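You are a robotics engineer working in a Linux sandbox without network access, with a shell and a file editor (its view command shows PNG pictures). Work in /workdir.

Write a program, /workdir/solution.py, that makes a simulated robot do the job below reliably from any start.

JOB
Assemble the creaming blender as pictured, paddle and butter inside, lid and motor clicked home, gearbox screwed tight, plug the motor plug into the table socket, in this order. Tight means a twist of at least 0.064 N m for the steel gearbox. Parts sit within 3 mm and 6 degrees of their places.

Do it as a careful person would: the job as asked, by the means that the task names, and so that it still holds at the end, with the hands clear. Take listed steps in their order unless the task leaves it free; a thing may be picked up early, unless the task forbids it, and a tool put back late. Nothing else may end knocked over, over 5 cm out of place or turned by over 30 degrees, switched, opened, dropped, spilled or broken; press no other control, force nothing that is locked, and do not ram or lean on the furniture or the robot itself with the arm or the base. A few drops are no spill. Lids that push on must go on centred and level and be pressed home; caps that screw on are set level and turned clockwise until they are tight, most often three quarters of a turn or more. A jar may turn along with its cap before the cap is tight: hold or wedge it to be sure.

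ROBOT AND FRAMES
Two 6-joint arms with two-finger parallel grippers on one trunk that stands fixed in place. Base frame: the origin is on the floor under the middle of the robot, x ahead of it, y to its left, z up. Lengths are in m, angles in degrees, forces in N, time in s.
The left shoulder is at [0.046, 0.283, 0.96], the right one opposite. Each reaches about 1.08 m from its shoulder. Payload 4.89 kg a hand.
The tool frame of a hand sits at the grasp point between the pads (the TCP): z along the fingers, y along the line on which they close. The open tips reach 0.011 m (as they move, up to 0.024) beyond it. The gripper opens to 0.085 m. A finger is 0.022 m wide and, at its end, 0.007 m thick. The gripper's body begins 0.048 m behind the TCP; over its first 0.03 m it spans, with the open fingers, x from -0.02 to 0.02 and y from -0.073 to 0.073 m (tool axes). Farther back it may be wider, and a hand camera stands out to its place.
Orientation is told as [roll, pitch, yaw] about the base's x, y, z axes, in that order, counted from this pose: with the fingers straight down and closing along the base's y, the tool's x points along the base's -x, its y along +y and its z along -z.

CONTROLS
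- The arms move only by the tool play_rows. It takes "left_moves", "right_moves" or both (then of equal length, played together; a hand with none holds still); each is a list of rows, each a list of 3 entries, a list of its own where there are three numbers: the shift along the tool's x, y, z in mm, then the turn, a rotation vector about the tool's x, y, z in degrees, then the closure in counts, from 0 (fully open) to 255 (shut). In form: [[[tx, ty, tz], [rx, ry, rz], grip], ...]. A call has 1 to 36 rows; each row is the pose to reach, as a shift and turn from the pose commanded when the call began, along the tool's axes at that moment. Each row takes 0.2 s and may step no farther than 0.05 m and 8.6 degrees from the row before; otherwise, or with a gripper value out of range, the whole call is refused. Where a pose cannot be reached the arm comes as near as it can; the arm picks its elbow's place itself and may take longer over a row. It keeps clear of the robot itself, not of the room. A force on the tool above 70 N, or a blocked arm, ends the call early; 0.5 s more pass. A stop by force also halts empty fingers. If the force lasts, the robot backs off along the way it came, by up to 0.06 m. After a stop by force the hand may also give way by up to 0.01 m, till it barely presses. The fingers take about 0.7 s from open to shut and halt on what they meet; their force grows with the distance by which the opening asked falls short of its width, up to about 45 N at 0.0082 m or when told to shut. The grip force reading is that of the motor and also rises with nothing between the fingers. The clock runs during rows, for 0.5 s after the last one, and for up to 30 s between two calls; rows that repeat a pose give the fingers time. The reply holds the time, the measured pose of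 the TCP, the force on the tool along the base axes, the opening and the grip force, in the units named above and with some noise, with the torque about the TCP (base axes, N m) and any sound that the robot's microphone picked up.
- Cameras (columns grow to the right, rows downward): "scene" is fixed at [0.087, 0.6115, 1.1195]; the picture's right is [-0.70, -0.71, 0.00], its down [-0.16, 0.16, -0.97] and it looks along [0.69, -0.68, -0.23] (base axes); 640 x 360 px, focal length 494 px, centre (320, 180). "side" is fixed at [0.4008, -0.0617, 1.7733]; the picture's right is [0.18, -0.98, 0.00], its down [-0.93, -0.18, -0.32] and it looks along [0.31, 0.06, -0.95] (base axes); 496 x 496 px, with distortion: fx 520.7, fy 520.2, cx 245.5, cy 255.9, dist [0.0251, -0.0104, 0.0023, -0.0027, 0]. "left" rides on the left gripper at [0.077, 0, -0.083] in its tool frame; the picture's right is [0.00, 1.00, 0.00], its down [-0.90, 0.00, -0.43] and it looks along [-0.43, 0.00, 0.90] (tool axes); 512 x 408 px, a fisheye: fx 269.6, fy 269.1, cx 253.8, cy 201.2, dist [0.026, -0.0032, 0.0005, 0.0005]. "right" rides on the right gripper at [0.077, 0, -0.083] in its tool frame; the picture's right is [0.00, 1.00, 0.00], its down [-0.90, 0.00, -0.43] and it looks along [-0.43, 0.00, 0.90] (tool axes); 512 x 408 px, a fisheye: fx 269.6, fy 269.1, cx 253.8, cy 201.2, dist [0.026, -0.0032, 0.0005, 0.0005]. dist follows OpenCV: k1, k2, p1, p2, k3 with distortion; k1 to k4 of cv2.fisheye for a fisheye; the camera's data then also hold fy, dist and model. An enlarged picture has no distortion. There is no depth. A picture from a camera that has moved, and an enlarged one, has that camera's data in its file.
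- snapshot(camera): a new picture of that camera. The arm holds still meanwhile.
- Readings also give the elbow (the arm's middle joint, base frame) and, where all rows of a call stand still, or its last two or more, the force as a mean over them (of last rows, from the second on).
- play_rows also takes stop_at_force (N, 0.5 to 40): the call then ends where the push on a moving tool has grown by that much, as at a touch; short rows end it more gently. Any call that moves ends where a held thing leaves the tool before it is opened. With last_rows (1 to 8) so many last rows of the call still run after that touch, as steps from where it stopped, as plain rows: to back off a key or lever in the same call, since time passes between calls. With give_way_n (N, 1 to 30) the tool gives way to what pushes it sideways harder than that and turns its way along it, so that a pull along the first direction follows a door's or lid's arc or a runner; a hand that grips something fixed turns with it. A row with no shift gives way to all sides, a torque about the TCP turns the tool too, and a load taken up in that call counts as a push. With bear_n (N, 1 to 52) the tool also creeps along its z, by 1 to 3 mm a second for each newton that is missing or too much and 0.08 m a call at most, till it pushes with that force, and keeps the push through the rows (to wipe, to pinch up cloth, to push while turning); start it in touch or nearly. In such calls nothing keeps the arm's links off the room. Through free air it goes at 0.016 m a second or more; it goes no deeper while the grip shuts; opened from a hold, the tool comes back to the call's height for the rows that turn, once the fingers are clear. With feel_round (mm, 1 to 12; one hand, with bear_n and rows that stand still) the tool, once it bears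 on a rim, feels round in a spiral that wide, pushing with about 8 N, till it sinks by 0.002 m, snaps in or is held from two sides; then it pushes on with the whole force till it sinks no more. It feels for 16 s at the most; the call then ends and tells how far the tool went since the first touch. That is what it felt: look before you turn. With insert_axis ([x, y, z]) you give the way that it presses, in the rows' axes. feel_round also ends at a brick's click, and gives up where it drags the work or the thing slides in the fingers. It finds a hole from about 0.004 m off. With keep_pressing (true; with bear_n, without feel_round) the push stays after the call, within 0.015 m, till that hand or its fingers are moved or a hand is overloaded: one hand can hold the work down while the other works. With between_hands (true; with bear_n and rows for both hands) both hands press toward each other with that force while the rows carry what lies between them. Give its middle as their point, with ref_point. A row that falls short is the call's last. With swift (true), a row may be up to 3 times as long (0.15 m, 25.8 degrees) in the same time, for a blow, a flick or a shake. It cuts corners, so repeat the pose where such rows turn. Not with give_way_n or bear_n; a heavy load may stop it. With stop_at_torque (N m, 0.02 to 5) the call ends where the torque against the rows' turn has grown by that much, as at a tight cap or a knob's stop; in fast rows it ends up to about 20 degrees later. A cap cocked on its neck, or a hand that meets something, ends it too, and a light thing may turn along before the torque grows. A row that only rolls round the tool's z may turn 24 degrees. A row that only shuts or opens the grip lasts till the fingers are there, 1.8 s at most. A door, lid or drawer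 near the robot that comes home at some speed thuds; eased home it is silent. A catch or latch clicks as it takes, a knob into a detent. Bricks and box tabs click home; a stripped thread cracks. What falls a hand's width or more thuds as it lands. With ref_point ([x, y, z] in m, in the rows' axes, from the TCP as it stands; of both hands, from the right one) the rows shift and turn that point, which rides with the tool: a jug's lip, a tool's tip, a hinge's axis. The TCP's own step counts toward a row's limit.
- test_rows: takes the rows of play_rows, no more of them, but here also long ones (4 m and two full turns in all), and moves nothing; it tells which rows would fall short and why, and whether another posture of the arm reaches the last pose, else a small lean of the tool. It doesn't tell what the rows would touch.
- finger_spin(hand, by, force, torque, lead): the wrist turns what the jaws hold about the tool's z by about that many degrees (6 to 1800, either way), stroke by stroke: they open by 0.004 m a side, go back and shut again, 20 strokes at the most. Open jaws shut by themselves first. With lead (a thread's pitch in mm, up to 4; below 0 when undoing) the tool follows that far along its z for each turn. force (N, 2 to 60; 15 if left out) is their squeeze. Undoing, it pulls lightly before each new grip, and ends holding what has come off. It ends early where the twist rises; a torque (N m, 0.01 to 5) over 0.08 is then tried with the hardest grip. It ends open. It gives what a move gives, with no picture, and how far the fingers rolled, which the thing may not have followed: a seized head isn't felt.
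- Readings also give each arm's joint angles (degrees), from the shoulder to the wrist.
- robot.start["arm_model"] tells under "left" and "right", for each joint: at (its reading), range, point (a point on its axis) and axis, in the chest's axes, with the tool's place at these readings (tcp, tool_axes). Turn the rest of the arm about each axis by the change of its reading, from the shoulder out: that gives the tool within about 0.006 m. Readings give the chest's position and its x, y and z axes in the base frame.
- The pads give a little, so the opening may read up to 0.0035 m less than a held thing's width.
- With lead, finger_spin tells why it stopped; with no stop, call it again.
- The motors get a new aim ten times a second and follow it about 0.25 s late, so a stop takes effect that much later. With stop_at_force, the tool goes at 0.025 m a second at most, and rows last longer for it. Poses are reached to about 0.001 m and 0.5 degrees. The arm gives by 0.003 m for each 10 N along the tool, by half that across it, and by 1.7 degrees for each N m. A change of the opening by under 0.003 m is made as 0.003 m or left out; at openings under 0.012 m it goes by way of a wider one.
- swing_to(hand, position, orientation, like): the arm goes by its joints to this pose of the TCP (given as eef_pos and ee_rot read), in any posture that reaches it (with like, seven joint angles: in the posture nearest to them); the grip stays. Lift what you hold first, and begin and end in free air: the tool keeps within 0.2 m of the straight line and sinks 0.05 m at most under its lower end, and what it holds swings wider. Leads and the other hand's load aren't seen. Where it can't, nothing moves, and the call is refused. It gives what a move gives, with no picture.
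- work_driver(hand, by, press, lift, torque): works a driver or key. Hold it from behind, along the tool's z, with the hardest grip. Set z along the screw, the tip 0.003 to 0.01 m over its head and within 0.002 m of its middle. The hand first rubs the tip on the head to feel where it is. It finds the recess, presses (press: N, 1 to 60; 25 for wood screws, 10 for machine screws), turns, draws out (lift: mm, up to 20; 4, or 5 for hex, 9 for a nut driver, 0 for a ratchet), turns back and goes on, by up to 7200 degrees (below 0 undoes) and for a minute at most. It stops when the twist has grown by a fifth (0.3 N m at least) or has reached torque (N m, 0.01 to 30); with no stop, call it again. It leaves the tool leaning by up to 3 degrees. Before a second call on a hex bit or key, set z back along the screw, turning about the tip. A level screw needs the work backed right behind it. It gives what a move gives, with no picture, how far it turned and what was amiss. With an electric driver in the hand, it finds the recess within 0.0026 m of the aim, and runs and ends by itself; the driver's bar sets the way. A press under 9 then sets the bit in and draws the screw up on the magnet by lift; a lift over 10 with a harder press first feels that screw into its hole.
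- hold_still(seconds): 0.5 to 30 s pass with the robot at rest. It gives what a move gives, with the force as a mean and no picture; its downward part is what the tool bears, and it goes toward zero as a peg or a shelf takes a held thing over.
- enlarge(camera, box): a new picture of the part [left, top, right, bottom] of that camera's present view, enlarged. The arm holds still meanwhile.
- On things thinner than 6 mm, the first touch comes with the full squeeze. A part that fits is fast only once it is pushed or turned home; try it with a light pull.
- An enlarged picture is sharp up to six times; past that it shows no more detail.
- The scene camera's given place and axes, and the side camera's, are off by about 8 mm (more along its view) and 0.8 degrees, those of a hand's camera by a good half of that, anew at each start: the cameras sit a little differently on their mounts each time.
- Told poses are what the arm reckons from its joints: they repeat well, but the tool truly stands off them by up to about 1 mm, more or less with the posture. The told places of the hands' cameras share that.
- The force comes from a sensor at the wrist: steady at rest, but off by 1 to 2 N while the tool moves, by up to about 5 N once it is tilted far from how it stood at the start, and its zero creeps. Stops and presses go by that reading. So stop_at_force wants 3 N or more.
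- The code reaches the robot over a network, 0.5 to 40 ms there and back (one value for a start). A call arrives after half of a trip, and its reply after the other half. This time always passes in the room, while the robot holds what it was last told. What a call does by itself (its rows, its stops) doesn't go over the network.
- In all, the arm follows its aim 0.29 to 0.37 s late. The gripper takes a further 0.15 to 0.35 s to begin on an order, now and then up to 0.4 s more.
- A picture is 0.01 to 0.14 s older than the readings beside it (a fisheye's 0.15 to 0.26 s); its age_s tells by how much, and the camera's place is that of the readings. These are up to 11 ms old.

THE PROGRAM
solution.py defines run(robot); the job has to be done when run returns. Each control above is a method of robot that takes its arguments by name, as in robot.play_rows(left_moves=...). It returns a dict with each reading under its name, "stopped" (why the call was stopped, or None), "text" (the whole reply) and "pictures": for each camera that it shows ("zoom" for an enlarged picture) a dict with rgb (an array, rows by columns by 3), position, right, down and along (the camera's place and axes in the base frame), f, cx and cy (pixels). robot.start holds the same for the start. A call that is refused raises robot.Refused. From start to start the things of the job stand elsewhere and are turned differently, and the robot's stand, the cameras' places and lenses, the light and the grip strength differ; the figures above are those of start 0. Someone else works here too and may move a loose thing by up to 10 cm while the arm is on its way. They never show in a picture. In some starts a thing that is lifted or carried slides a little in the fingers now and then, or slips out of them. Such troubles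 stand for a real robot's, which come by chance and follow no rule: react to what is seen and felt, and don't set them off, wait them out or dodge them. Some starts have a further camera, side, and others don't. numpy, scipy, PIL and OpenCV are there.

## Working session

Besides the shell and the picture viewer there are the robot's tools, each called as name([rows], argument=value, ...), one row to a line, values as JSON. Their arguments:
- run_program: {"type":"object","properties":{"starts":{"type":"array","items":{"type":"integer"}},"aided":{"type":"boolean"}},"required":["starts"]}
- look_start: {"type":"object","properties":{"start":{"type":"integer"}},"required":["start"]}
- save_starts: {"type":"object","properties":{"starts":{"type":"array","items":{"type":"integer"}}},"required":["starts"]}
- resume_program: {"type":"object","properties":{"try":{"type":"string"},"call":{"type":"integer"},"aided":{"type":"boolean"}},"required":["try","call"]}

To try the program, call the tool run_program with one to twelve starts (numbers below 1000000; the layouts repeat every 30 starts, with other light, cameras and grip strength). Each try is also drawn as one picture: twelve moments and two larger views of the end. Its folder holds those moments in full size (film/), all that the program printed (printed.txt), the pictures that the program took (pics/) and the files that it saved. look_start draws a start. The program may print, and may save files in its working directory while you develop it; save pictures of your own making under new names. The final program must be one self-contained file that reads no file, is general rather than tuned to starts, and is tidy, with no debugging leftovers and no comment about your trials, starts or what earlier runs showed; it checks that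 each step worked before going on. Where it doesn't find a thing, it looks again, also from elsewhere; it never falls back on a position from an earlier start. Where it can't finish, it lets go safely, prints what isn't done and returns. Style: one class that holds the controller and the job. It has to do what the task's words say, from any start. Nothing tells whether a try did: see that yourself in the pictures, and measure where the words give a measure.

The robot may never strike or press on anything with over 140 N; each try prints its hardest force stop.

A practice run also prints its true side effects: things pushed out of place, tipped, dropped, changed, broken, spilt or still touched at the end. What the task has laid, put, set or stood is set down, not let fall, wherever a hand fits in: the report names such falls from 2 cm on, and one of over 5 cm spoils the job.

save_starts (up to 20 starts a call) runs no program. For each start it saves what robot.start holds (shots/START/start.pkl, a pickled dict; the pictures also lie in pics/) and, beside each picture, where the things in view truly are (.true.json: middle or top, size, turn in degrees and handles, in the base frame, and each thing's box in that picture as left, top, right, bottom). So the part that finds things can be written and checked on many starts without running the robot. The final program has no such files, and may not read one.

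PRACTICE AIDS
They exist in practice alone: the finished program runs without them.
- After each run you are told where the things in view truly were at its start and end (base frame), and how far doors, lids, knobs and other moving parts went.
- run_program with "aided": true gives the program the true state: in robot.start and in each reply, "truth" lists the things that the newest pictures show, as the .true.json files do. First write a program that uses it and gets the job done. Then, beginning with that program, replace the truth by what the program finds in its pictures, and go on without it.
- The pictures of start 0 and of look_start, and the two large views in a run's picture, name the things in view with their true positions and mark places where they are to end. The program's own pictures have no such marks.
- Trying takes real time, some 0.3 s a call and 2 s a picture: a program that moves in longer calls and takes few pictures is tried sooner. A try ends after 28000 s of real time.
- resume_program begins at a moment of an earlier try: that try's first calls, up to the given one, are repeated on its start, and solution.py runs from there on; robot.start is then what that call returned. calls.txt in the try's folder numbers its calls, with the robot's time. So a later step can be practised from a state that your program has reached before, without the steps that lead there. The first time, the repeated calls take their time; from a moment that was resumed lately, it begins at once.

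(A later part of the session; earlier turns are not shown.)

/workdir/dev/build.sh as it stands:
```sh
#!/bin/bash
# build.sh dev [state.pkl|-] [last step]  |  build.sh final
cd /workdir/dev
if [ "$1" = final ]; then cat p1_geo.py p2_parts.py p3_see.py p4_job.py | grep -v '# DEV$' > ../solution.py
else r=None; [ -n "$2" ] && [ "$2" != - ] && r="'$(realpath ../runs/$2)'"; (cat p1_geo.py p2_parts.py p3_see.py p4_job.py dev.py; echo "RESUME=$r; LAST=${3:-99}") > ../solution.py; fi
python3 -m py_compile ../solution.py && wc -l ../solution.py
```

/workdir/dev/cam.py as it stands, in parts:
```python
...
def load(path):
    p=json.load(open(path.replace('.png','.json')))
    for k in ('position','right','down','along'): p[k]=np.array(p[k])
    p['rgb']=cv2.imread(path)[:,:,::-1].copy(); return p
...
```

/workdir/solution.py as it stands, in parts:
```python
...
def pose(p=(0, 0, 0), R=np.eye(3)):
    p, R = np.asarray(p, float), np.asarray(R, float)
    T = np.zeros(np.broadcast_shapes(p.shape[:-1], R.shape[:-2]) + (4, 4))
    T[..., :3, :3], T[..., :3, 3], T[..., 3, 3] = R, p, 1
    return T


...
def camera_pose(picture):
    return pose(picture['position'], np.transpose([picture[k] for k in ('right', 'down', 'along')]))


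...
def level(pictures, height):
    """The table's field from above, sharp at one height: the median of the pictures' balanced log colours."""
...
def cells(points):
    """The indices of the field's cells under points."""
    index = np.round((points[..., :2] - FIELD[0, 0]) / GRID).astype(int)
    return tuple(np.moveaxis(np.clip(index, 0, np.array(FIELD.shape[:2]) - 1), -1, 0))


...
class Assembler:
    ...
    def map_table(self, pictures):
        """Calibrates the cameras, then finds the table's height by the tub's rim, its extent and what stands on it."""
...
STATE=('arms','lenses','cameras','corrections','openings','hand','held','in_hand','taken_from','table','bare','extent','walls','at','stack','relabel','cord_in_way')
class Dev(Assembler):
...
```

```bash
cd /workdir/dev; sed -n 1,330p p4_job.py
```

```text
# ---------------------------------------------------------------- the job

HANDS = dict(left=1, right=-1)
PARTS = ('tub', 'socket', 'holder', 'lid', 'gearbox', 'motor', 'plug', 'paddle', 'butter 1', 'butter 2')

# Where the left hand looks at the table from (x, y, z, yaw, tilt), and where it waits. The right hand mirrors it.
SURVEY = [(0.70, 0.20, 1.05, 0, 25), (0.68, 0.27, 1.06, 0, 0), (0.78, 0.17, 1.06, 65, 0),
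          (0.80, 0.24, 1.06, -60, 20), (0.82, 0.20, 1.06, -100, -10), (0.86, 0.22, 1.06, -160, 0)]
WAITING = (0.47, 0.42, 1.08, 0, 0)


def station(hand, x, y, z, yaw, tilt):
    return pose([x, HANDS[hand] * y, z]) @ turn(Z, HANDS[hand] * yaw) @ turn(Y, -tilt) @ DOWN


def kind(name):
    return name.split()[0]


def require(condition, trouble):
    if not condition:
        raise RuntimeError(trouble)


class Assembler:
    """Moves the two arms and does the job. What goes wrong raises RuntimeError, and the step is tried again."""

    def __init__(self, robot):
        self.robot = robot
        self.reading = dict(robot.start)
        self.arms = {hand: arm_geometry(robot.start['arm_model'][hand], np.array(robot.start['chest position']))
                     for hand in HANDS}
        self.lenses = {hand: dict(robot.start['pictures'][hand]) for hand in HANDS}
        self.cameras = {hand: between(self.tool(hand), camera_pose(self.lenses[hand])) for hand in HANDS}
        self.corrections = {}  # from told to true camera poses, in the tool's frame
        self.openings = dict.fromkeys(HANDS, OPEN)
        self.hand = 'left'  # the hand at work
        self.held = self.in_hand = self.taken_from = None  # the part it holds, its pose in the hand and before
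        self.clicked = False
        self.table = self.bare = self.extent = None
        self.walls = np.zeros((0, 3))
        self.at = {}  # where the parts are
        self.stack = ['tub']  # the parts that are in or on the tub

    # ---- the robot

    def call(self, control, **arguments):
        reply = getattr(self.robot, control)(**arguments)
        self.reading.update(reply)
        sounds = reply['text'].partition('heard')[2].partition('\n')[0]
        self.clicked |= 'snap' in sounds or 'click' in sounds
        return reply

    def tool(self, hand=None):
        hand = hand or self.hand
        angles = Rotation.from_euler('xyz', self.reading[hand + '_ee_rot'], degrees=True)
        return pose(self.reading[hand + '_eef_pos'], angles.as_matrix()) @ DOWN

    def play(self, paths, **options):
        """One call that takes each hand through its poses. Returns why it stopped, if it did."""
        for hand, path in paths.items():
            moves, closure = between(self.tool(hand), path), round(255 * (1 - self.openings[hand] / OPEN))
            options[hand + '_moves'] = [[shift, spun, closure] for shift, spun
                                        in zip((place(moves) / MM).tolist(), rotvec(moves).tolist())]
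        return self.call('play_rows', **options)['stopped']

    def follow(self, paths, step=0.04, **options):
        """Follows paths of any length to their ends, and comes to rest there."""
        while True:
            paths = {hand: np.vstack([[self.tool(hand)], path]) for hand, path in paths.items()}
            count = int(max(effort(path, step)[-1] for path in paths.values())) + 1
            paths = {hand: spaced(path, count) for hand, path in paths.items()}
            rows = np.minimum(np.arange(min(count + 2, 36)), count - 1)
            stopped = self.play({hand: path[rows] for hand, path in paths.items()}, **options)
            self.check_hold()
            if stopped or count <= 34:
                return stopped
            paths = {hand: path[rows[-1]:] for hand, path in paths.items()}

    def move(self, *path, step=None):
        stopped = self.follow({self.hand: path}, step or (0.03 if self.held else 0.04))
        require(not stopped, f'the {self.hand} hand was stopped: {stopped}')

    def feel(self, goal, gentle, force=5):
        """Goes straight to a pose, the last stretch gently, unless it touches something. Tells whether it did."""
        way = place(self.tool()) - place(goal)
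        if np.linalg.norm(way) > gentle + 5 * MM:
            if self.follow({self.hand: [pose(unit(way) * gentle) @ goal]}, 5 * MM, stop_at_force=force):
                return True
        return gentle > 0 and bool(self.follow({self.hand: [goal]}, 2 * MM, stop_at_force=force))

    def press(self, way, force, **options):
        axis = (way @ self.tool()[:3, :3]).tolist()
        self.play({self.hand: np.array([self.tool()] * 10)}, bear_n=force, insert_axis=axis, **options)
        self.check_hold()

    def set_opening(self, opening):
        self.openings[self.hand] = opening
        self.play({self.hand: np.array([self.tool()] * 3)})

    def check_hold(self):
        if self.held and self.reading[self.hand + '_width'] < HANDLING[kind(self.held)][2] * 0.7:
            lost, self.held = self.held, None
            require(False, f'the {lost} slipped out of the fingers')

    # ---- room and routes

    def obstacles(self, but=()):
        """The surfaces of all that stands on the table, for distance queries."""
        skins = [apply(T, SKINS[kind(name)]) for name, T in self.at.items() if name != self.held and name not in but]
        return cKDTree(np.vstack([self.walls] + skins))

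    def balls(self, hand, loaded=True):
        """A hand and what it holds as balls in the tool's frame."""
        if not self.held or hand != self.hand:
            return hand_balls(self.openings[hand])
        load = apply(self.in_hand, SKINS[kind(self.held)])
        load = load[np.unique(np.round(load / 0.008), axis=0, return_index=True)[1]]
        return np.vstack([hand_balls(HANDLING[kind(self.held)][2])] + [np.c_[load, np.full(len(load), 0.004)]] * loaded)

    def room(self, hand, poses, balls, obstacles):
        """The clearance of hand and arm at each pose, up to 5 cm. The table is known better, so its gap counts more."""
        corners = linkage(self.arms[hand], joints(self.arms[hand], poses)[0])[1]
        links = np.hstack([corners[:, :-1] + np.diff(corners, axis=1) * share for share in (0.4, 0.6, 0.8, 1)])
        centres, radii = np.hstack([apply(poses, balls[:, :3]), links]), np.r_[balls[:, 3], [0.05] * links.shape[1]]
        near = obstacles.query(centres, distance_upper_bound=0.1)[0] - radii
        return np.minimum(np.minimum(near, 4 * (centres[..., 2] - radii - self.table)).min(1), 0.05)

    def strain(self, hand, poses, balls, obstacles):
        """How awkward each of an array of tool poses is: infinite where it is out of reach or touches something."""
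        cost, good = np.full(poses.shape[:-2], np.inf), reaches(self.arms[hand], poses)
        if good.any():
            q, slack = joints(self.arms[hand], poses[good])
            room = self.room(hand, poses[good], balls, obstacles)
            cost[good] = np.where(room > 2 * MM, 4 * np.exp(-room / 0.012) + 0.4 * np.exp(-slack / 0.02)
                                  + 0.3 * ((q[:, 4] - 90) / 60) ** 2 + 0.2 * (q[:, 5] / 170) ** 4, np.inf)
        return cost

    def raised(self, hand, poses, height):
        """Poses lifted until nothing of hand and load is under a height, and drawn in to stay within reach."""
        balls, arm = self.balls(hand), self.arms[hand]
        lowest = (apply(poses, balls[:, :3])[..., 2] - balls[:, 3]).min(-1)
        poses = pose(np.outer(np.maximum(height - lowest, 0), Z)) @ poses
        for _ in range(3):
            inward = unit((arm['base'] - place(poses)) * [1, 1, 0])
            poses = pose(inward * np.maximum(0.005 - joints(arm, poses)[1], 0)[:, None]) @ poses
        return poses

    def route(self, hand, goal):
        """The lowest clear way to a pose: up, across by the joints, and down."""
        arm, ends, balls = self.arms[hand], np.array([self.tool(hand), goal]), self.balls(hand)
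        if self.table is None:
            return linkage(arm, np.linspace(*joints(arm, ends)[0], 30))[0]
        obstacles = self.obstacles()
        end_room, best = self.room(hand, ends, balls, obstacles), (np.inf, None)
        for height in [0] * int(effort(ends, 1)[-1] < 0.16) + [0.11, 0.16, 0.22, 0.28, 0.35, 0.42]:
            across = linkage(arm, np.linspace(*joints(arm, self.raised(hand, ends, self.table + height))[0], 30))[0]
            path = np.vstack([ends[:1], self.raised(hand, across, self.table + height), ends[1:]])
            probes, run = spaced(path, 40), np.linspace(0, effort(path, 1)[-1], 41)[1:]
            wanted = np.minimum(np.minimum(end_room[0] + 0.1 * run, end_room[1] + 0.1 * (run[-1] - run)), 0.035)
            lack = max((wanted - 3 * MM - self.room(hand, probes, balls, obstacles)).max(), 0)
            best = min(best, (lack + 0.01 * height, path), key=lambda option: option[0])
            if not lack:
                break
        return best[1]

    def travel(self, goal):
        self.move(*self.route(self.hand, goal))

    def use(self, hand):
        """Makes a hand the one at work, and sends the other to wait."""
        for other in set(HANDS) - {hand}:
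            if gap(self.tool(other), station(other, *WAITING)) > 0.02:
                self.hand, self.openings[other] = other, OPEN
                self.travel(station(other, *WAITING))
        self.hand = hand

    # ---- looking

    def view(self, hand, tool):
        """The camera's data for a pose of its hand."""
        return dict(self.lenses[hand], eye=tool @ self.corrections[hand] @ self.cameras[hand])

    def picture(self, hand, points=None):
        """A picture from a hand: the whole view, or the part that shows some points."""
        tool = self.tool(hand)
        if points is None:
            picture = self.call('snapshot', camera=hand)['pictures'][hand]
        else:
            size = np.array(self.lenses[hand]['rgb'].shape[1::-1])
            pixels = np.clip(project(self.view(hand, tool), points), 0, size)
            middle, half = (pixels.max(0) + pixels.min(0)) / 2, np.ptp(pixels, axis=0).max() / 2 + 22
            box = np.clip([middle - half, middle + half], 0, size).astype(int).ravel().tolist()
            picture = self.call('enlarge', camera=hand, box=box)['pictures']['zoom']
        eye = tool @ self.corrections.get(hand, pose()) @ between(tool, camera_pose(picture))
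        return dict(picture, eye=eye, tool=tool, hand=hand)

    def cover(self, tool, loaded=True):
        """The balls with which the hand at work hides things from its camera."""
        balls = self.balls(self.hand, loaded)
        balls = balls[balls[:, 2] > -0.09]
        return np.c_[apply(tool, balls[:, :3]), balls[:, 3] + MM]

    def survey(self):
        """Pictures of the table from all the stations that the free hands can take."""
        hands = [hand for hand in HANDS if not (self.held and hand == self.hand)]
        if self.held:
            self.travel(self.raised(self.hand, pose([-0.15, HANDS[self.hand] * 0.2, 0])[None] @ self.tool(), self.table + 0.12)[0])
        self.openings.update(dict.fromkeys(hands, OPEN))
        pictures = []
        for view in SURVEY:
            goals = {hand: station(hand, *view) for hand in hands}
            if self.table is not None:
                goals = {hand: goal for hand, goal in goals.items()
                         if self.room(hand, goal[None], hand_balls(OPEN), self.obstacles())[0] > 0.03}
            if goals:
                stopped = self.follow({hand: self.route(hand, goal) for hand, goal in goals.items()})
                require(not stopped, f'the survey was stopped: {stopped}')
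                pictures += [self.picture(hand) for hand in goals]
        self.follow({hand: self.route(hand, station(hand, *WAITING)) for hand in hands})
        return pictures

    def map_table(self, pictures):
        """Calibrates the cameras, then finds the table's height by the tub's rim, its extent and what stands on it."""
        for hand in set(HANDS) - set(self.corrections):
            own = [picture for picture in pictures if picture['hand'] == hand]
            mount = calibrate(own)
            self.corrections[hand] = self.cameras[hand] @ mount @ np.linalg.inv(self.cameras[hand])
            for picture in own:
                picture['eye'] = picture['eye'] @ mount
        anywhere = np.ones(FIELD.shape[:2], bool)
        score, x, y, _, height = max(
            (*likely_places(SHAPES['tub'], pose(), {85: grain(level(pictures, z + 0.085))}, 0, anywhere, 1)[0], z)
            for z in np.arange(0.68, 0.81, 0.01))
        tub, quality = fit(SHAPES['tub'], pose([x, y, height]), pictures, (4, 4, 8, 0, 0, 0))
        require(quality > 0.35, 'the tub was not found')
        self.table = tub[2, 3]
        self.bare, self.extent, large = table_top(level(pictures, self.table + 3 * MM))
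        foot = FIELD[::3, ::3][(large & ~cv2.erode(large.astype(np.uint8), disc(0.008)).astype(bool))[::3, ::3]]
        self.walls = np.vstack([np.c_[foot, np.full(len(foot), self.table + z)] for z in np.arange(0, 0.2, 0.01)])

    def put(self, name, T):
        """Notes where a part is. The parts of the stack move together."""
        if name in self.stack and name in self.at:
            shift = pose(place(T) - place(self.at[name]))
            self.at.update({other: shift @ self.at[other] for other in self.stack})
        self.at[name] = T

    def detect(self, name, pictures, within=np.inf):
        """Searches pictures for a part, up to some distance from where it was. Tells whether it was found."""
        model, allowed = SHAPES[kind(name)], self.extent.copy()
        foot = self.table + SEATS[kind(name)] * (name in self.stack)
        if name in self.at:
            allowed &= np.linalg.norm(FIELD - place(self.at[name])[:2], axis=2) < within
        if kind(name) == 'butter':
            tones = np.nan_to_num(level(pictures, foot + 0.03))
            allowed &= tones[..., 1] - tones[..., 2] > 0.4
            for other in {'butter 1', 'butter 2'} & set(self.at) - {name}:
                allowed &= np.linalg.norm(FIELD - place(self.at[other])[:2], axis=2) > 0.02
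        found = [(0, 0, None)]
        for rest, heights, span in RESTS[kind(name)]:
            edge_maps = {height: grain(level(pictures, foot + height * MM)) for height in heights}
            for score, x, y, yaw in likely_places(model, rest, edge_maps, span, allowed, 5):
                if score + 0.7 > 2 * max(found)[0] - 0.15:
                    T, quality = fit(model, pose([x, y, foot]) @ turn(Z, yaw) @ rest, pictures,
                                     (4, 4, 1.5, 0, 0, 8 * (span > 0)), count=60 if len(pictures) > 2 else 140)
                    found.append(((quality * 2 + score) / 3, len(found), T))
        merit, _, T = max(found)
        self.log('detect', name, np.round(sorted(f[0] for f in found)[::-1][:3], 2))  # DEV
        if merit > 0.38:
            self.put(name, T)
        return merit > 0.38

    def find_parts(self):
        """Surveys the table and notes where all loose parts and the stack are."""
        pictures = self.survey()
        if self.table is None:
            self.map_table(pictures)
        names = [name for name in PARTS if name != self.held and (name not in self.stack or name == self.top())]
        for name in set(names) & {'butter 1', 'butter 2'}:
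            self.at.pop(name, None)
        missing = [name for name in names if not self.detect(name, pictures) and name != 'holder']
        return pictures, missing

    def top(self):
        """The part by which the stack is seen best."""
        return [name for name in self.stack if name in ('tub', 'lid', 'gearbox')][-1]

    def viewpoint(self, name, near):
        """A pose close to a given one, from which the camera sees much of a part."""
        ahead = unit(np.cross(near[:3, 1], Z))
        shifts = np.array([up * Z + far * ahead for up in (0, 0.04, 0.08, 0.13)
                           for far in (0, 0.04, -0.04, 0.08, -0.08, 0.13, -0.13)])
        poses = pose(shifts) @ near
        points = outline(SHAPES[kind(name)], self.at[name], place(self.view(self.hand, near)['eye']), 60)[0]
        seen = np.array([in_view(self.view(self.hand, T), points, self.cover(T)).mean() for T in poses])
        strain = self.strain(self.hand, poses, self.balls(self.hand), self.obstacles())
        return poses[np.argmax(seen - 1.5 * np.linalg.norm(shifts, axis=1) - 0.1 * np.minimum(strain, 100))]

    def measure(self, name, picture=None, rise=1.0):
        """Refines a part's pose by a close picture. Tells whether it was there."""
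        model, T = SHAPES[kind(name)], self.at[name]
        picture = picture or self.picture(self.hand, apply(T, SKINS[kind(name)]))
        free = kind(name) in ('paddle', 'butter', 'plug', 'socket') or lean(T) > 45
        rock = dict(plug=5, motor=1).get(name, 0)
        T, quality = fit(model, T, [picture], (3, 3, rise, rock, rock, 6 * free), cover=self.cover(picture['tool']))
        self.log('measure', name, T, quality, picture)  # DEV
        if quality > 0.45:
            self.put(name, T)
        return quality > 0.45

    def locate(self, name, near):
        """Measures a part from near a pose. If it is gone, searches for it and returns False."""
        self.travel(self.viewpoint(name, near))
        if self.measure(name):
            return True
        before = self.at[name]
        if self.detect(name, [self.picture(self.hand)], 0.15):
            return np.abs(self.at[name] - before).max() < 4 * MM
        require(name not in self.find_parts()[1], f'the {name} was not found')
        return False

    def measure_held(self, picture):
        """Measures how the part lies in the fingers, which leave it free mainly in the plane of their pads."""
        tool, model = picture['tool'], SHAPES[kind(self.held)]
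        fits = [fit(model, tool @ self.in_hand, [picture], (3 * k, 0.7, 3 * k, 1, 3 * k, 1), 0.005 * k, axes=tool,
                    cover=self.cover(tool, False)) for k in (1, 2.5)]
        T, quality = max(fits, key=lambda result: result[1])
```

```bash
cd /workdir/dev; sed -n '331,$p' p4_job.py; cat dev.py; cat t8.py
```

```text
        self.log('held', self.held, T, quality, picture)  # DEV
        if quality < 0.15:
            lost, self.held = self.held, None
            require(False, f'the {lost} is not in the fingers')
        require(quality > 0.35, f'the {self.held} lies askew in the fingers')
        self.in_hand = between(tool, T)

    # ---- taking and placing

    def seat_costs(self, hand, name, tools, way):
        """How awkward it is to come to tool poses along a way, and to leave them along the fingers."""
        balls, obstacles = hand_balls(HANDLING[kind(name)][3]), self.obstacles([name])
        if kind(name) == 'butter' and way is not None:
            tools = pose(0.03 * Z) @ tools
        way = -Z if way is None else way
        stages = (tools, pose(-0.05 * way) @ tools, tools @ pose(-0.05 * Z))
        return np.max([self.strain(hand, stage, balls, obstacles) for stage in stages], 0)

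    def choose_grip(self, name, goals, way, extra=0):
        """The best hand, turn and grip for taking a part to one of some poses, or None."""
        turns, holds = HANDLING[kind(name)][:2]
        best = (np.inf, None)
        for hand in HANDS:
            placing = (self.seat_costs(hand, name, goals[:, None] @ holds, way) + np.reshape(extra, (-1, 1))).min(0)
            cost = self.seat_costs(hand, name, self.at[name] @ turns[:, None] @ holds, None)
            cost += placing + 0.1 * np.arange(len(holds)) + 0.1 * (hand != self.hand)
            i, j = np.unravel_index(cost.argmin(), cost.shape)
            best = min(best, (cost[i, j], (hand, turns[i], holds[j])), key=lambda option: option[0])
        self.log('grip', name, round(best[0], 2), best[1] and (best[1][0], np.round(joints(self.arms[best[1][0]], self.at[name] @ best[1][1] @ best[1][2])[0]), round(180 - lean(self.at[name] @ best[1][1] @ best[1][2]))))  # DEV
        return best[1]

    def choose_goal(self, goals, way, extra=0):
        """The number of the pose to which the held part is brought most easily."""
        arm, tools = self.arms[self.hand], goals @ np.linalg.inv(self.in_hand)
        cost = self.seat_costs(self.hand, self.held, tools, way) + extra
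        cost += np.abs(joints(arm, tools)[0] - joints(arm, self.tool())[0]).sum(1) / 800
        require(np.isfinite(cost.min()), f'the {self.held} cannot be brought to its place in this grip')
        return cost.argmin()

    def grasp(self, name, grip):
        """Comes to a part along the fingers and closes them on it."""
        width, tool = HANDLING[kind(name)][2], self.at[name] @ grip
        self.travel(tool @ pose(-0.05 * Z))
        if self.feel(tool, 0) and np.linalg.norm(place(tool) - place(self.tool())) > 4 * MM:
            self.move(self.tool() @ pose(-0.05 * Z))
            require(False, f'the fingers met something on their way to the {name}')
        self.set_opening(width - 2 * MM if kind(name) == 'butter' else max(width - 14 * MM, 0))
        found = self.reading[self.hand + '_width']
        self.log('grasp', name, found, self.reading[self.hand + '_grip_force'])  # DEV
        if abs(found - width) > 3 * MM:
            self.let_go(name)
            require(False, f'the fingers did not close well on the {name}')

    def let_go(self, name, back=0.05):
        self.held = None
        self.set_opening(HANDLING[kind(name)][3])
        self.move(self.tool() @ pose(-back * Z), step=0.02)

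    def take(self, name, goals, way=-Z, extra=0):
        """Picks a part up so that it can go to one of the poses that goals() gives. Returns the turn of its grip."""
        for _ in range(4):
            choice = self.choose_grip(name, goals(), way, extra)
            require(choice, f'no grip on the {name} is within reach')
            hand, turned_by, hold = choice
            self.use(hand)
            self.openings[hand] = HANDLING[kind(name)][3]
            before = self.at[name]
            if self.locate(name, before @ turned_by @ hold @ pose(-0.05 * Z)):
                break
        else:
            require(False, f'the {name} could not be measured')
        self.grasp(name, turned_by @ hold)
        self.held, self.in_hand, self.taken_from = name, np.linalg.inv(turned_by @ hold), self.at[name]
        self.move(pose(0.05 * Z) @ self.tool(), step=0.015)
        return np.linalg.inv(turned_by)

    def set_down(self, T):
        """Sets the held part down on the table."""
        name = self.held
        aim = lambda height: pose(height * Z) @ T @ np.linalg.inv(self.in_hand)
        self.travel(aim(0.04))
        try:
            self.measure_held(self.picture(self.hand, apply(self.tool() @ self.in_hand, SKINS[kind(name)])))
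        except RuntimeError:
            require(self.held, f'the {name} was lost on the way')
        self.move(aim(0.04))
        self.feel(aim(0 if kind(name) == 'butter' else -4 * MM), 0.014)
        self.put(name, self.tool() @ self.in_hand)
        self.let_go(name)

    def shift(self, name, rests, wish):
        """Moves a part to a bare spot of the table. wish(poses) tells how poorly each would suit."""
        footprint = np.zeros(self.bare.shape, np.uint8)
        cv2.fillConvexPoly(footprint, cv2.convexHull(np.c_[cells(apply(self.at[name], SKINS[name]))[::-1]]), 1)
        free = ((self.bare | cv2.dilate(footprint, disc(0.02))) & self.extent).astype(np.uint8)
        for other in set(self.at) - {name} - set(self.stack if name == 'tub' else ()):
            free[cells(apply(self.at[other], SKINS[kind(other)]))] = 0
        space = cv2.distanceTransform(free, cv2.DIST_L2, 3) * GRID
        spots = FIELD[::8, ::8][space[::8, ::8] > 0.02]
        poses = (pose(np.c_[spots, np.full(len(spots), self.table)])[:, None] @ rests).reshape(-1, 4, 4)
        margin = space[cells(apply(poses, SKINS[name][::37]))].min(1)
        cost = np.where(margin > 4 * MM, 2 * np.exp(-margin / 0.015) + wish(poses), np.inf)
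        best = np.argsort(cost)[:10 if len(rests) == 1 else 150]
        require(np.isfinite(cost[best]).any(), f'there is no free spot for the {name}')
        turns = ROUND if len(rests) == 1 else pose()[None]
        goals, extra = (poses[best, None] @ turns).reshape(-1, 4, 4), np.repeat(cost[best], len(turns))
        relabel = self.take(name, lambda: goals, extra=extra)
        self.set_down(goals[self.choose_goal(goals @ relabel, -Z, extra)] @ relabel)

    def line_up(self, base, seats, way, hover):
        """Brings the held part to hover before the best of its seats on a base. Returns its pose when home there."""
        sight = self.top() if base == 'tub' else base
        aim = lambda: pose(-hover * way) @ self.at[base] @ seat @ np.linalg.inv(self.in_hand)
        for _ in range(4):
            seat = seats[self.choose_goal(self.at[base] @ seats, way)]
            if self.locate(sight, aim()):
                break
        else:
            require(False, f'the {sight} could not be measured')
        for _ in range(4):
            self.travel(aim())
            points = outline(SHAPES[sight], self.at[sight], place(self.view(self.hand, self.tool())['eye']))[0]
            seen = in_view(self.view(self.hand, self.tool()), points, self.cover(self.tool()))
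            load = apply(self.tool() @ self.in_hand, SKINS[kind(self.held)])
            picture = self.picture(self.hand, np.vstack([load, points[seen]]))
            self.measure_held(picture)
            if seen.mean() > 0.5:
                require(self.measure(sight, picture), f'the {sight} has moved')
            off = between(self.tool(), aim())
            if np.linalg.norm(place(off)) < 2.5 * MM and np.linalg.norm(rotvec(off)) < 2:
                break
        self.move(aim())
        return self.at[base] @ seat

    def short_of(self, home, way):
        """How far the held part still has to go along a way."""
        return (place(home) - place(self.tool() @ self.in_hand)) @ way

    def insert(self, name, base, seats, hover, play, way=-Z):
        """Takes a part and feels it into a seat until it is at most play short of home. Returns its home."""
        if self.held != name:
            if not self.choose_grip(name, self.at[base] @ seats, way):
                self.bring_near(name)
            self.relabel = self.take(name, lambda: self.at[base] @ seats, way)
        for attempt in range(3):
            home = self.line_up(base, seats @ self.relabel, way, hover)
            above, self.clicked = self.tool(), False
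            self.feel(pose(3 * MM * way) @ home @ np.linalg.inv(self.in_hand), min(hover, 0.032))
            self.log('touch', name, round(self.short_of(home, way) / MM, 1))  # DEV
            if self.short_of(home, way) > play and attempt:
                self.press(way, 10, feel_round=4)
            if self.short_of(home, way) <= play:
                return home
            self.move(above, step=0.01)
        require(False, f'the {name} does not go into its place')

    def click_home(self, home, way):
        """Presses the held part until it clicks."""
        for force in (26, 34, 44):
            if not self.clicked:
                self.press(way, force)
                self.log('press', force, round(self.short_of(home, way) / MM, 1), self.clicked)  # DEV
        require(self.clicked, f'the {self.held} did not click')

    def leave(self, name, home, back=0.05, tolerance=4 * MM):
        """Lets go of a part that is in its place, and looks whether it stays there."""
        self.at[name] = home
        self.let_go(name, back)
        self.travel(self.viewpoint(name, self.tool()))
        require(self.measure(name, rise=3) and np.abs(place(self.at[name]) - place(home)).max() < tolerance,
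                f'the {name} did not stay in its place')
        self.at[name] = pose(place(home), self.at[name][:3, :3])
        self.stack.append(name)

    # ---- the steps

    def seats(self, name):
        return pose(SEATS[name] * Z) @ ROUND

    def bring_near(self, name):
        """Moves a part that no grip takes straight to its place to where it lies handier."""
        if name == 'motor':
            wish = lambda T: 4 * gap(T @ pose(0.25 * Z), self.at['socket']) + 0.5 * T[:, 0, 2] + 4 * gap(T @ pose(0.08 * Z), pose([0.7, 0, 0]))
            self.shift(name, ROUND[::2] @ RESTS['motor'][0][0], wish)
        else:
            self.shift(name, ROUND[::3], lambda T: 6 * gap(T, pose([0.7, 0, 0])))

    def reach_into_tub(self):
        """Moves the tub nearer if the hand that gets at the butter cannot reach straight down into it."""
        cubes = [self.at[name] for name in ('butter 1', 'butter 2') if name not in self.stack]
        hand = min(HANDS, key=lambda hand: max(gap(T, pose(self.arms[hand]['base'])) for T in cubes))
        slack = lambda hand, T: joints(self.arms[hand], pose(place(T) + 0.15 * Z) @ DOWN)[1]
        if slack(hand, self.at['tub']) < 0.015:
            self.shift('tub', pose()[None], lambda T: np.where(slack(hand, T) > 0.025, 5 * gap(T, self.at['tub']), np.inf)
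                       + 5 * np.maximum(-np.minimum(slack('left', T), slack('right', T)), 0))

    def find_all(self):
        pictures, missing = self.find_parts()
        require(not missing, 'not found: ' + ', '.join(missing))
        self.cord_in_way = cord_near(pictures, self.at['tub'])

    def make_room(self):
        if self.cord_in_way:
            self.bring_near('motor')
            self.find_all()
        self.reach_into_tub()

    def fit_paddle(self):
        self.leave('paddle', self.insert('paddle', 'tub', self.seats('paddle'), 0.09, 4 * MM), tolerance=6 * MM)

    def add_butter(self, name):
        """Sets a cube on the tub's floor, on a free side of the blades."""
        if self.held != name:
            self.reach_into_tub()
        seats = turn(Z, [90, -90]) @ pose([28 * MM, 0, 0])
        for other in {'butter 1', 'butter 2'} & set(self.stack):
            seats = seats[[np.argmax(gap(self.at['paddle'] @ seats, self.at[other]))]]
        if self.held != name:
            self.relabel = self.take(name, lambda: self.at['paddle'] @ seats)
        home = self.line_up('paddle', seats @ self.relabel, -Z, 0.1)
        self.feel(pose(2 * MM * Z) @ home @ np.linalg.inv(self.in_hand), 0.02, 4)
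        self.log('touch', name, round(self.short_of(home, -Z) / MM, 1))  # DEV
        if self.short_of(home, -Z) > 0.016:
            self.move(pose(0.1 * Z) @ home @ np.linalg.inv(self.in_hand), step=0.01)
            require(False, f'the {name} does not go down into the tub')
        self.held, self.at[name] = None, home
        self.set_opening(31 * MM)
        self.move(pose(0.1 * Z) @ self.tool(), step=0.015)
        self.travel(self.viewpoint(name, self.tool()))
        require((self.measure(name) or self.detect(name, [self.picture(self.hand)], 0.06))
                and gap(self.at[name], self.at['tub']) < 0.05, f'the {name} is not in the tub')
        self.stack.append(name)

    def close_lid(self):
        home = self.insert('lid', 'tub', self.seats('lid'), 0.035, 4 * MM)
        self.click_home(home, -Z)
        self.leave('lid', home)

    def set_gearbox(self):
        self.leave('gearbox', pose(3 * MM * Z) @ self.insert('gearbox', 'tub', self.seats('gearbox'), 0.035, 6 * MM))

    def tighten_gearbox(self):
        """Turns the gearbox clockwise, in the longest strokes that there is room for, until the twist rises."""
        holds = turn(Z, -np.arange(0, 720, 5)) @ grips((0, 0, 24), 12, 52, [0])
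        for _ in range(8):
            best = (0, None, None)
            for hand in HANDS:
                free = self.seat_costs(hand, 'gearbox', self.at['gearbox'] @ holds, -Z) < 2.5
                runs = [np.argmin(np.r_[free[k:k + 60], False]) for k in range(72)]
                best = max(best, (max(runs) + 0.5 * (hand == self.hand), hand, np.argmax(runs)), key=lambda run: run[0])
            length, hand, first = best
            require(length > 5, 'there is no room to turn the gearbox')
            self.use(hand)
            self.openings[hand] = HANDLING['gearbox'][3]
            if not self.locate('gearbox', self.at['gearbox'] @ holds[first] @ pose(-0.05 * Z)):
                continue
            self.grasp('gearbox', holds[first])
            tight = self.twist(5 * (int(length) - 3))
            self.let_go('gearbox')
            if tight:
                self.at['gearbox'][2, 3] = self.at['tub'][2, 3] + SEATS['gearbox']
                return
        require(False, 'the gearbox does not get tight')

    def twist(self, degrees):
        """One stroke of at most so many degrees. Tells whether the gearbox held against twice the twist asked for."""
        start, rest = self.tool(), self.reading[self.hand + '_wrist_torque'][2]
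        roll = lambda angles, **options: self.play({self.hand: self.tool() @ turn(Z, angles)}, bear_n=4, **options)
        for done in range(0, degrees, 150):
            stopped = roll(np.arange(5, min(degrees - done, 150) + 1, 5), stop_at_torque=0.1)
            self.log('roll', stopped, self.reading[self.hand + '_wrist_torque'], np.round(place(self.tool()) - place(start), 4), heading(self.tool()[:3, 0]) - heading(start[:3, 0]))  # DEV
            if stopped:
                roll(np.r_[1:7, 6, 6, 6])
                self.log('roll', self.reading[self.hand + '_wrist_torque'], rest)  # DEV
                return abs(self.reading[self.hand + '_wrist_torque'][2] - rest) > 0.128
        return False

    def fit_motor(self):
        home = self.insert('motor', 'tub', self.seats('motor'), 0.028, 6 * MM)
        self.click_home(home, -Z)
        self.leave('motor', home)

    def plug_in(self):
        way = self.at['socket'][:3, 0]
        home = self.insert('plug', 'socket', pose([-17 * MM, 0, 35 * MM])[None], 0.028, 14 * MM, way)
        self.click_home(home, way)
        self.leave('plug', home)

    def recover(self, give_up):
        """After a trouble: puts back what is held if there is no use in holding on, and looks at everything anew."""
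        if self.held and give_up:
            self.set_down(self.taken_from)
        if not self.held and self.table is not None:
            self.find_parts()

    def do_job(self):
        steps = [('find the parts', self.find_all), ('make room', self.make_room), ('fit the paddle', self.fit_paddle),
                 ('add the first butter cube', lambda: self.add_butter('butter 1')),
                 ('add the second butter cube', lambda: self.add_butter('butter 2')),
                 ('click the lid on', self.close_lid), ('set the gearbox on', self.set_gearbox),
                 ('screw the gearbox tight', self.tighten_gearbox), ('click the motor in', self.fit_motor),
                 ('plug the motor in', self.plug_in)]
        steps = steps[self.first_step:]  # DEV
        while steps and self.attempt(*steps[0]):
            steps.pop(0)
        try:
            self.recover(True) if self.held else None
            self.use(None)
        except (RuntimeError, self.robot.Refused) as trouble:
            print('Could not draw the hands clear:', trouble)
        print('Not done: ' + '; '.join(label for label, _ in steps) if steps else 'The blender is assembled and plugged in.')

    def attempt(self, label, step):
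        """Does a step, with some more tries if it goes wrong. Tells whether it worked."""
        for count in range(5):
            try:
                if count:
                    self.recover(count % 2 == 0)
                step()
                return True
            except (RuntimeError, self.robot.Refused) as trouble:
                print(f'Could not {label}: {trouble}.')
        return False


def run(robot):
    Assembler(robot).do_job()


# ---------------------------------------------------------------- development harness
import pickle, time, os, traceback
np.set_printoptions(suppress=True, precision=4, linewidth=200)
KEY={'round creaming tub':'tub','creaming paddle':'paddle','butter cube':'butter','creaming tub lid':'lid','steel gearbox':'gearbox','blender motor':'motor','motor plug':'plug','table socket':'socket'}
CENTRE=dict(tub=(0,0,42.5),paddle=(0,0,46),butter=(0,0,13),lid=(0,0,17),gearbox=(0,0,23),motor=(0,0,94),plug=(9.5,0,9),socket=(11,0,44),holder=(0,0,10))
STATE=('arms','lenses','cameras','corrections','openings','hand','held','in_hand','taken_from','table','bare','extent','walls','at','stack','relabel','cord_in_way')
class Dev(Assembler):
    first_step=0; calls=0; last_step=99
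    def __init__(s, robot, state=None):
        s.file=open('log.txt','w',buffering=1); s.looks=[]
        if state:
            s.robot=robot; s.reading=dict(robot.start); s.clicked=False; s.__dict__.update(pickle.load(open(state,'rb')))
        else: super().__init__(robot)
    def call(s, control, **kw):
        r=super().call(control, **kw); s.calls+=1
        extra=[l[:160] for l in r['text'].split('\n') if l and not l.startswith(('left','right','chest','clock','picture','zoom'))]
        if control=='play_rows' and extra: s.log('   reply',extra,s.reading[s.hand+'_force'])
        return r
    def log(s,*a):
        if a[0] in('measure','held'):
            _,name,T,q,pic=a; c=apply(T,np.array([CENTRE[kind(name)]])*MM)[0]
            tr=[t for t in s.reading.get('truth',[]) if KEY.get(t['name'])==kind(name)]; tr=min(tr,key=lambda t:np.linalg.norm(c-t['centre']),default=None)
            old=s.at[name] if a[0]=='measure' else pic['tool']@s.in_hand; ax=np.eye(3) if a[0]=='measure' else pic['tool'][:3,:3]
            s.looks.append(dict(what=a[0],name=name,T=T,old=old,q=q,call=s.calls,truth=tr,cover=s.cover(pic['tool'],a[0]=='measure'),pic={k:v for k,v in pic.items() if k not in('soft','tones')}))
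            a=[a[0],name,'q %.2f'%q,'moved',np.round((c-apply(old,np.array([CENTRE[kind(name)]])*MM)[0])@ax*1e3,1),np.round(rotvec(T@np.linalg.inv(old))@ax,1)]
            if tr: a+=['ERR',np.round((c-tr['centre'])*1e3,1),'tilt %.1f/%s'%(lean(T),tr['tilt'])]
        print('#%d %.0fs'%(s.calls,s.reading['clock']),*a,file=s.file)
    def survey(s):
        p=super().survey(); s.surveys=getattr(s,'surveys',0)+1; s.log('survey',len(p))
        pickle.dump(dict(pictures=p,truth=s.reading.get('truth'),start={k:v for k,v in s.robot.start.items()}),open('survey%d.pkl'%s.surveys,'wb')); return p
    def attempt(s,label,step):
        if s.first_step>s.last_step: return False
        pickle.dump({**{k:getattr(s,k,None) for k in STATE},'first_step':s.first_step,'calls':s.calls},open('state%d.pkl'%s.first_step,'wb'))
        s.log('=== step',s.first_step,label)
        def logged():
            try: step()
            except Exception as e: s.log('!!!',repr(e)); raise
        ok=super().attempt(label,logged); s.first_step+=1; return ok
def run(robot):
    d=Dev(robot,RESUME); d.last_step=LAST
    try: d.do_job()
    finally: pickle.dump(d.looks,open('looks.pkl','wb')); d.log('end')
import sys; exec(open('/workdir/solution.py').read())
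import glob
for s in sys.argv[1:]:
    d=pickle.load(open(f'/workdir/runs/010_start{s}/data.pkl','rb'))
    class R: start=d['start']
    c=Dev(R); c.file=sys.stdout; P=[dict(p,eye=camera_pose(p),tool=pose(*p['pose'])) for p in d['survey']]; c.survey=lambda:P
    t=time.time(); c.find_all(); print(s,'table',c.table,'cord',c.cord_in_way,'%.1fs'%(time.time()-t))
    for n,T in c.at.items():
        p=apply(T,np.array([CENTRE[kind(n)]])*MM)[0]; tr=[t['centre'] for t in d['start']['truth'] if KEY.get(t['name'])==kind(n)]
        if tr: print(n,np.round(min(((p-x) for x in tr),key=np.linalg.norm)*1e3,1),end=' ')
    print(); im=np.dstack([c.bare*255,c.extent*128,c.bare*0]).astype(np.uint8); im[cells(c.walls)]=(0,0,255); cv2.imwrite(f'/tmp/m{s}.png',im[::-1,::-1])
    for n in('paddle','lid','gearbox','motor'): t=time.time(); c.choose_grip(n,c.at['tub']@c.seats(n),-Z)
    print('%.1f'%(time.time()-t))
cv2.imwrite('/tmp/a.png',np.hstack([cv2.imread(f'/tmp/m{s}.png') for s in sys.argv[1:5]]))
```

```bash
cd /workdir/dev; ls ..; sed -i "s/foot = self.table + SEATS\[kind(name)\] \* (name in self.stack)/foot = self.table + SEATS.get(kind(name), 0) * (name in self.stack)/" p4_job.py; ./build.sh dev; cd /tmp; time python3 /workdir/dev/t8.py 32 50 51 34
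```

```text
__pycache__
dev
pics
runs
shots
solution.py
start0
1281 ../solution.py
#0 0s detect tub [0.65 0.  ]
#0 0s detect socket [0.53 0.26 0.26]
#0 0s detect holder [0.47 0.25 0.25]
#0 0s detect lid [0.48 0.25 0.2 ]
#0 0s detect gearbox [0.59 0.27 0.  ]
#0 0s detect motor [0.61 0.38 0.  ]
#0 0s detect plug [0.5  0.27 0.24]
#0 0s detect paddle [0.39 0.32 0.23]
#0 0s detect butter 1 [0.25 0.24 0.19]
#0 0s detect butter 2 [0.25 0.24 0.19]Traceback (most recent call last):
  File "/workdir/dev/t8.py", line 7, in <module>
    t=time.time(); c.find_all(); print(s,'table',c.table,'cord',c.cord_in_way,'%.1fs'%(time.time()-t))
                   ~~~~~~~~~~^^
  File "<string>", line 1108, in find_all
  File "<string>", line 603, in require
RuntimeError: not found: butter 1, butter 2

real	0m25.542s
user	0m34.481s
sys	0m0.748s
```

```bash
cd /tmp; cat > /workdir/dev/t9.py <<'E'
import sys; exec(open('/workdir/solution.py').read())
out=[]
for s in sys.argv[1:]:
    d=pickle.load(open(f'/workdir/runs/010_start{s}/data.pkl','rb'))
    class R: start=d['start']
    c=Dev(R); c.file=sys.stdout; P=[dict(p,eye=camera_pose(p),tool=pose(*p['pose'])) for p in d['survey']]
    t=time.time(); c.map_table(P); print(s,c.table,time.time()-t)
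    pickle.dump((P,{k:getattr(c,k,None) for k in STATE},d['start']),open(f'/tmp/cal{s}.pkl','wb'))
    tones=level(P,c.table+0.03)
    for t in d['start']['truth']:
        if 'butter' in t['name'] or 'paddle' in t['name']: print(t['name'],t['centre'],t.get('size'),t.get('turn'),tones[cells(np.array(t['centre']))])
    out.append(np.clip(np.exp(np.nan_to_num(tones))*110,0,255).astype(np.uint8)[::-1,::-1,::-1])
out+= [out[0]*0]*(-len(out)%3)
cv2.imwrite('/tmp/a.png',np.vstack([np.hstack(out[i:i+3]) for i in range(0,len(out),3)]))
E
python3 /workdir/dev/t9.py 30 32 34 50 51 53
```

```text
30 0.7394673657665849 4.639345169067383
creaming paddle [0.78, 0.215, 0.786] [0.104, 0.024, 0.092] None [0.2122 0.1513 0.1154]
butter cube [0.664, 0.228, 0.757] [0.026, 0.026, 0.026] None [ 0.5038  0.416  -0.1069]
butter cube [0.665, 0.174, 0.757] [0.026, 0.026, 0.026] None [ 0.5083  0.4363 -0.0661]
butter plate [0.664, 0.201, 0.744] [0.12, 0.075, 0.008] None [-0.5898 -0.2857 -0.3956]
32 0.7379476897424526 4.4090964794158936
creaming paddle [1.045, 0.181, 0.786] [0.104, 0.024, 0.092] None [0.1623 0.1291 0.1267]
butter cube [0.86, 0.298, 0.757] [0.026, 0.026, 0.026] None [0.5174 0.5028 0.1469]
butter cube [0.828, 0.254, 0.757] [0.026, 0.026, 0.026] None [0.516  0.4885 0.1264]
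34 0.7384351417842929 3.940380573272705
creaming paddle [0.654, -0.031, 0.786] [0.104, 0.024, 0.092] None [ 0.0925  0.03   -0.0236]
butter cube [0.7, 0.3, 0.757] [0.026, 0.026, 0.026] None [ 0.5108  0.3825 -0.1636]
butter cube [0.7, 0.246, 0.757] [0.026, 0.026, 0.026] None [ 0.5083  0.374  -0.1781]
butter plate [0.7, 0.273, 0.744] [0.12, 0.075, 0.008] None [-0.5308 -0.2352 -0.3645]
50 0.7386335197812876 3.9973032474517822
creaming paddle [0.957, 0.103, 0.786] [0.104, 0.024, 0.092] None [0.1421 0.1189 0.0824]
butter cube [0.661, 0.333, 0.757] [0.026, 0.026, 0.026] None [ 0.4632  0.4449 -0.0026]
butter cube [0.667, 0.28, 0.757] [0.026, 0.026, 0.026] None [ 0.4672  0.3998 -0.1099]
butter plate [0.664, 0.306, 0.744] [0.12, 0.075, 0.008] None [-0.5388 -0.2762 -0.3694]
51 0.7390445865101274 4.17682147026062
creaming paddle [0.65, 0.054, 0.786] [0.104, 0.024, 0.092] None [ 0.0349 -0.0481 -0.1123]
butter cube [0.66, 0.239, 0.757] [0.026, 0.026, 0.026] None [ 0.488   0.3888 -0.1692]
butter cube [0.646, 0.186, 0.757] [0.026, 0.026, 0.026] None [ 0.4613  0.3934 -0.0811]
butter plate [0.653, 0.213, 0.744] [0.12, 0.075, 0.008] None [-0.4923 -0.2229 -0.3588]
53 0.738677935366746 3.946240186691284
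creaming paddle [0.883, 0.303, 0.786] [0.104, 0.024, 0.092] None [ 0.0985  0.0198 -0.0216]
butter cube [0.669, 0.255, 0.757] [0.026, 0.026, 0.026] None [ 0.4329  0.3979 -0.0479]
butter cube [0.66, 0.202, 0.757] [0.026, 0.026, 0.026] None [ 0.4089  0.3969 -0.0621]
butter plate [0.665, 0.228, 0.744] [0.12, 0.075, 0.008] None [-0.4923 -0.2412 -0.3793]
```

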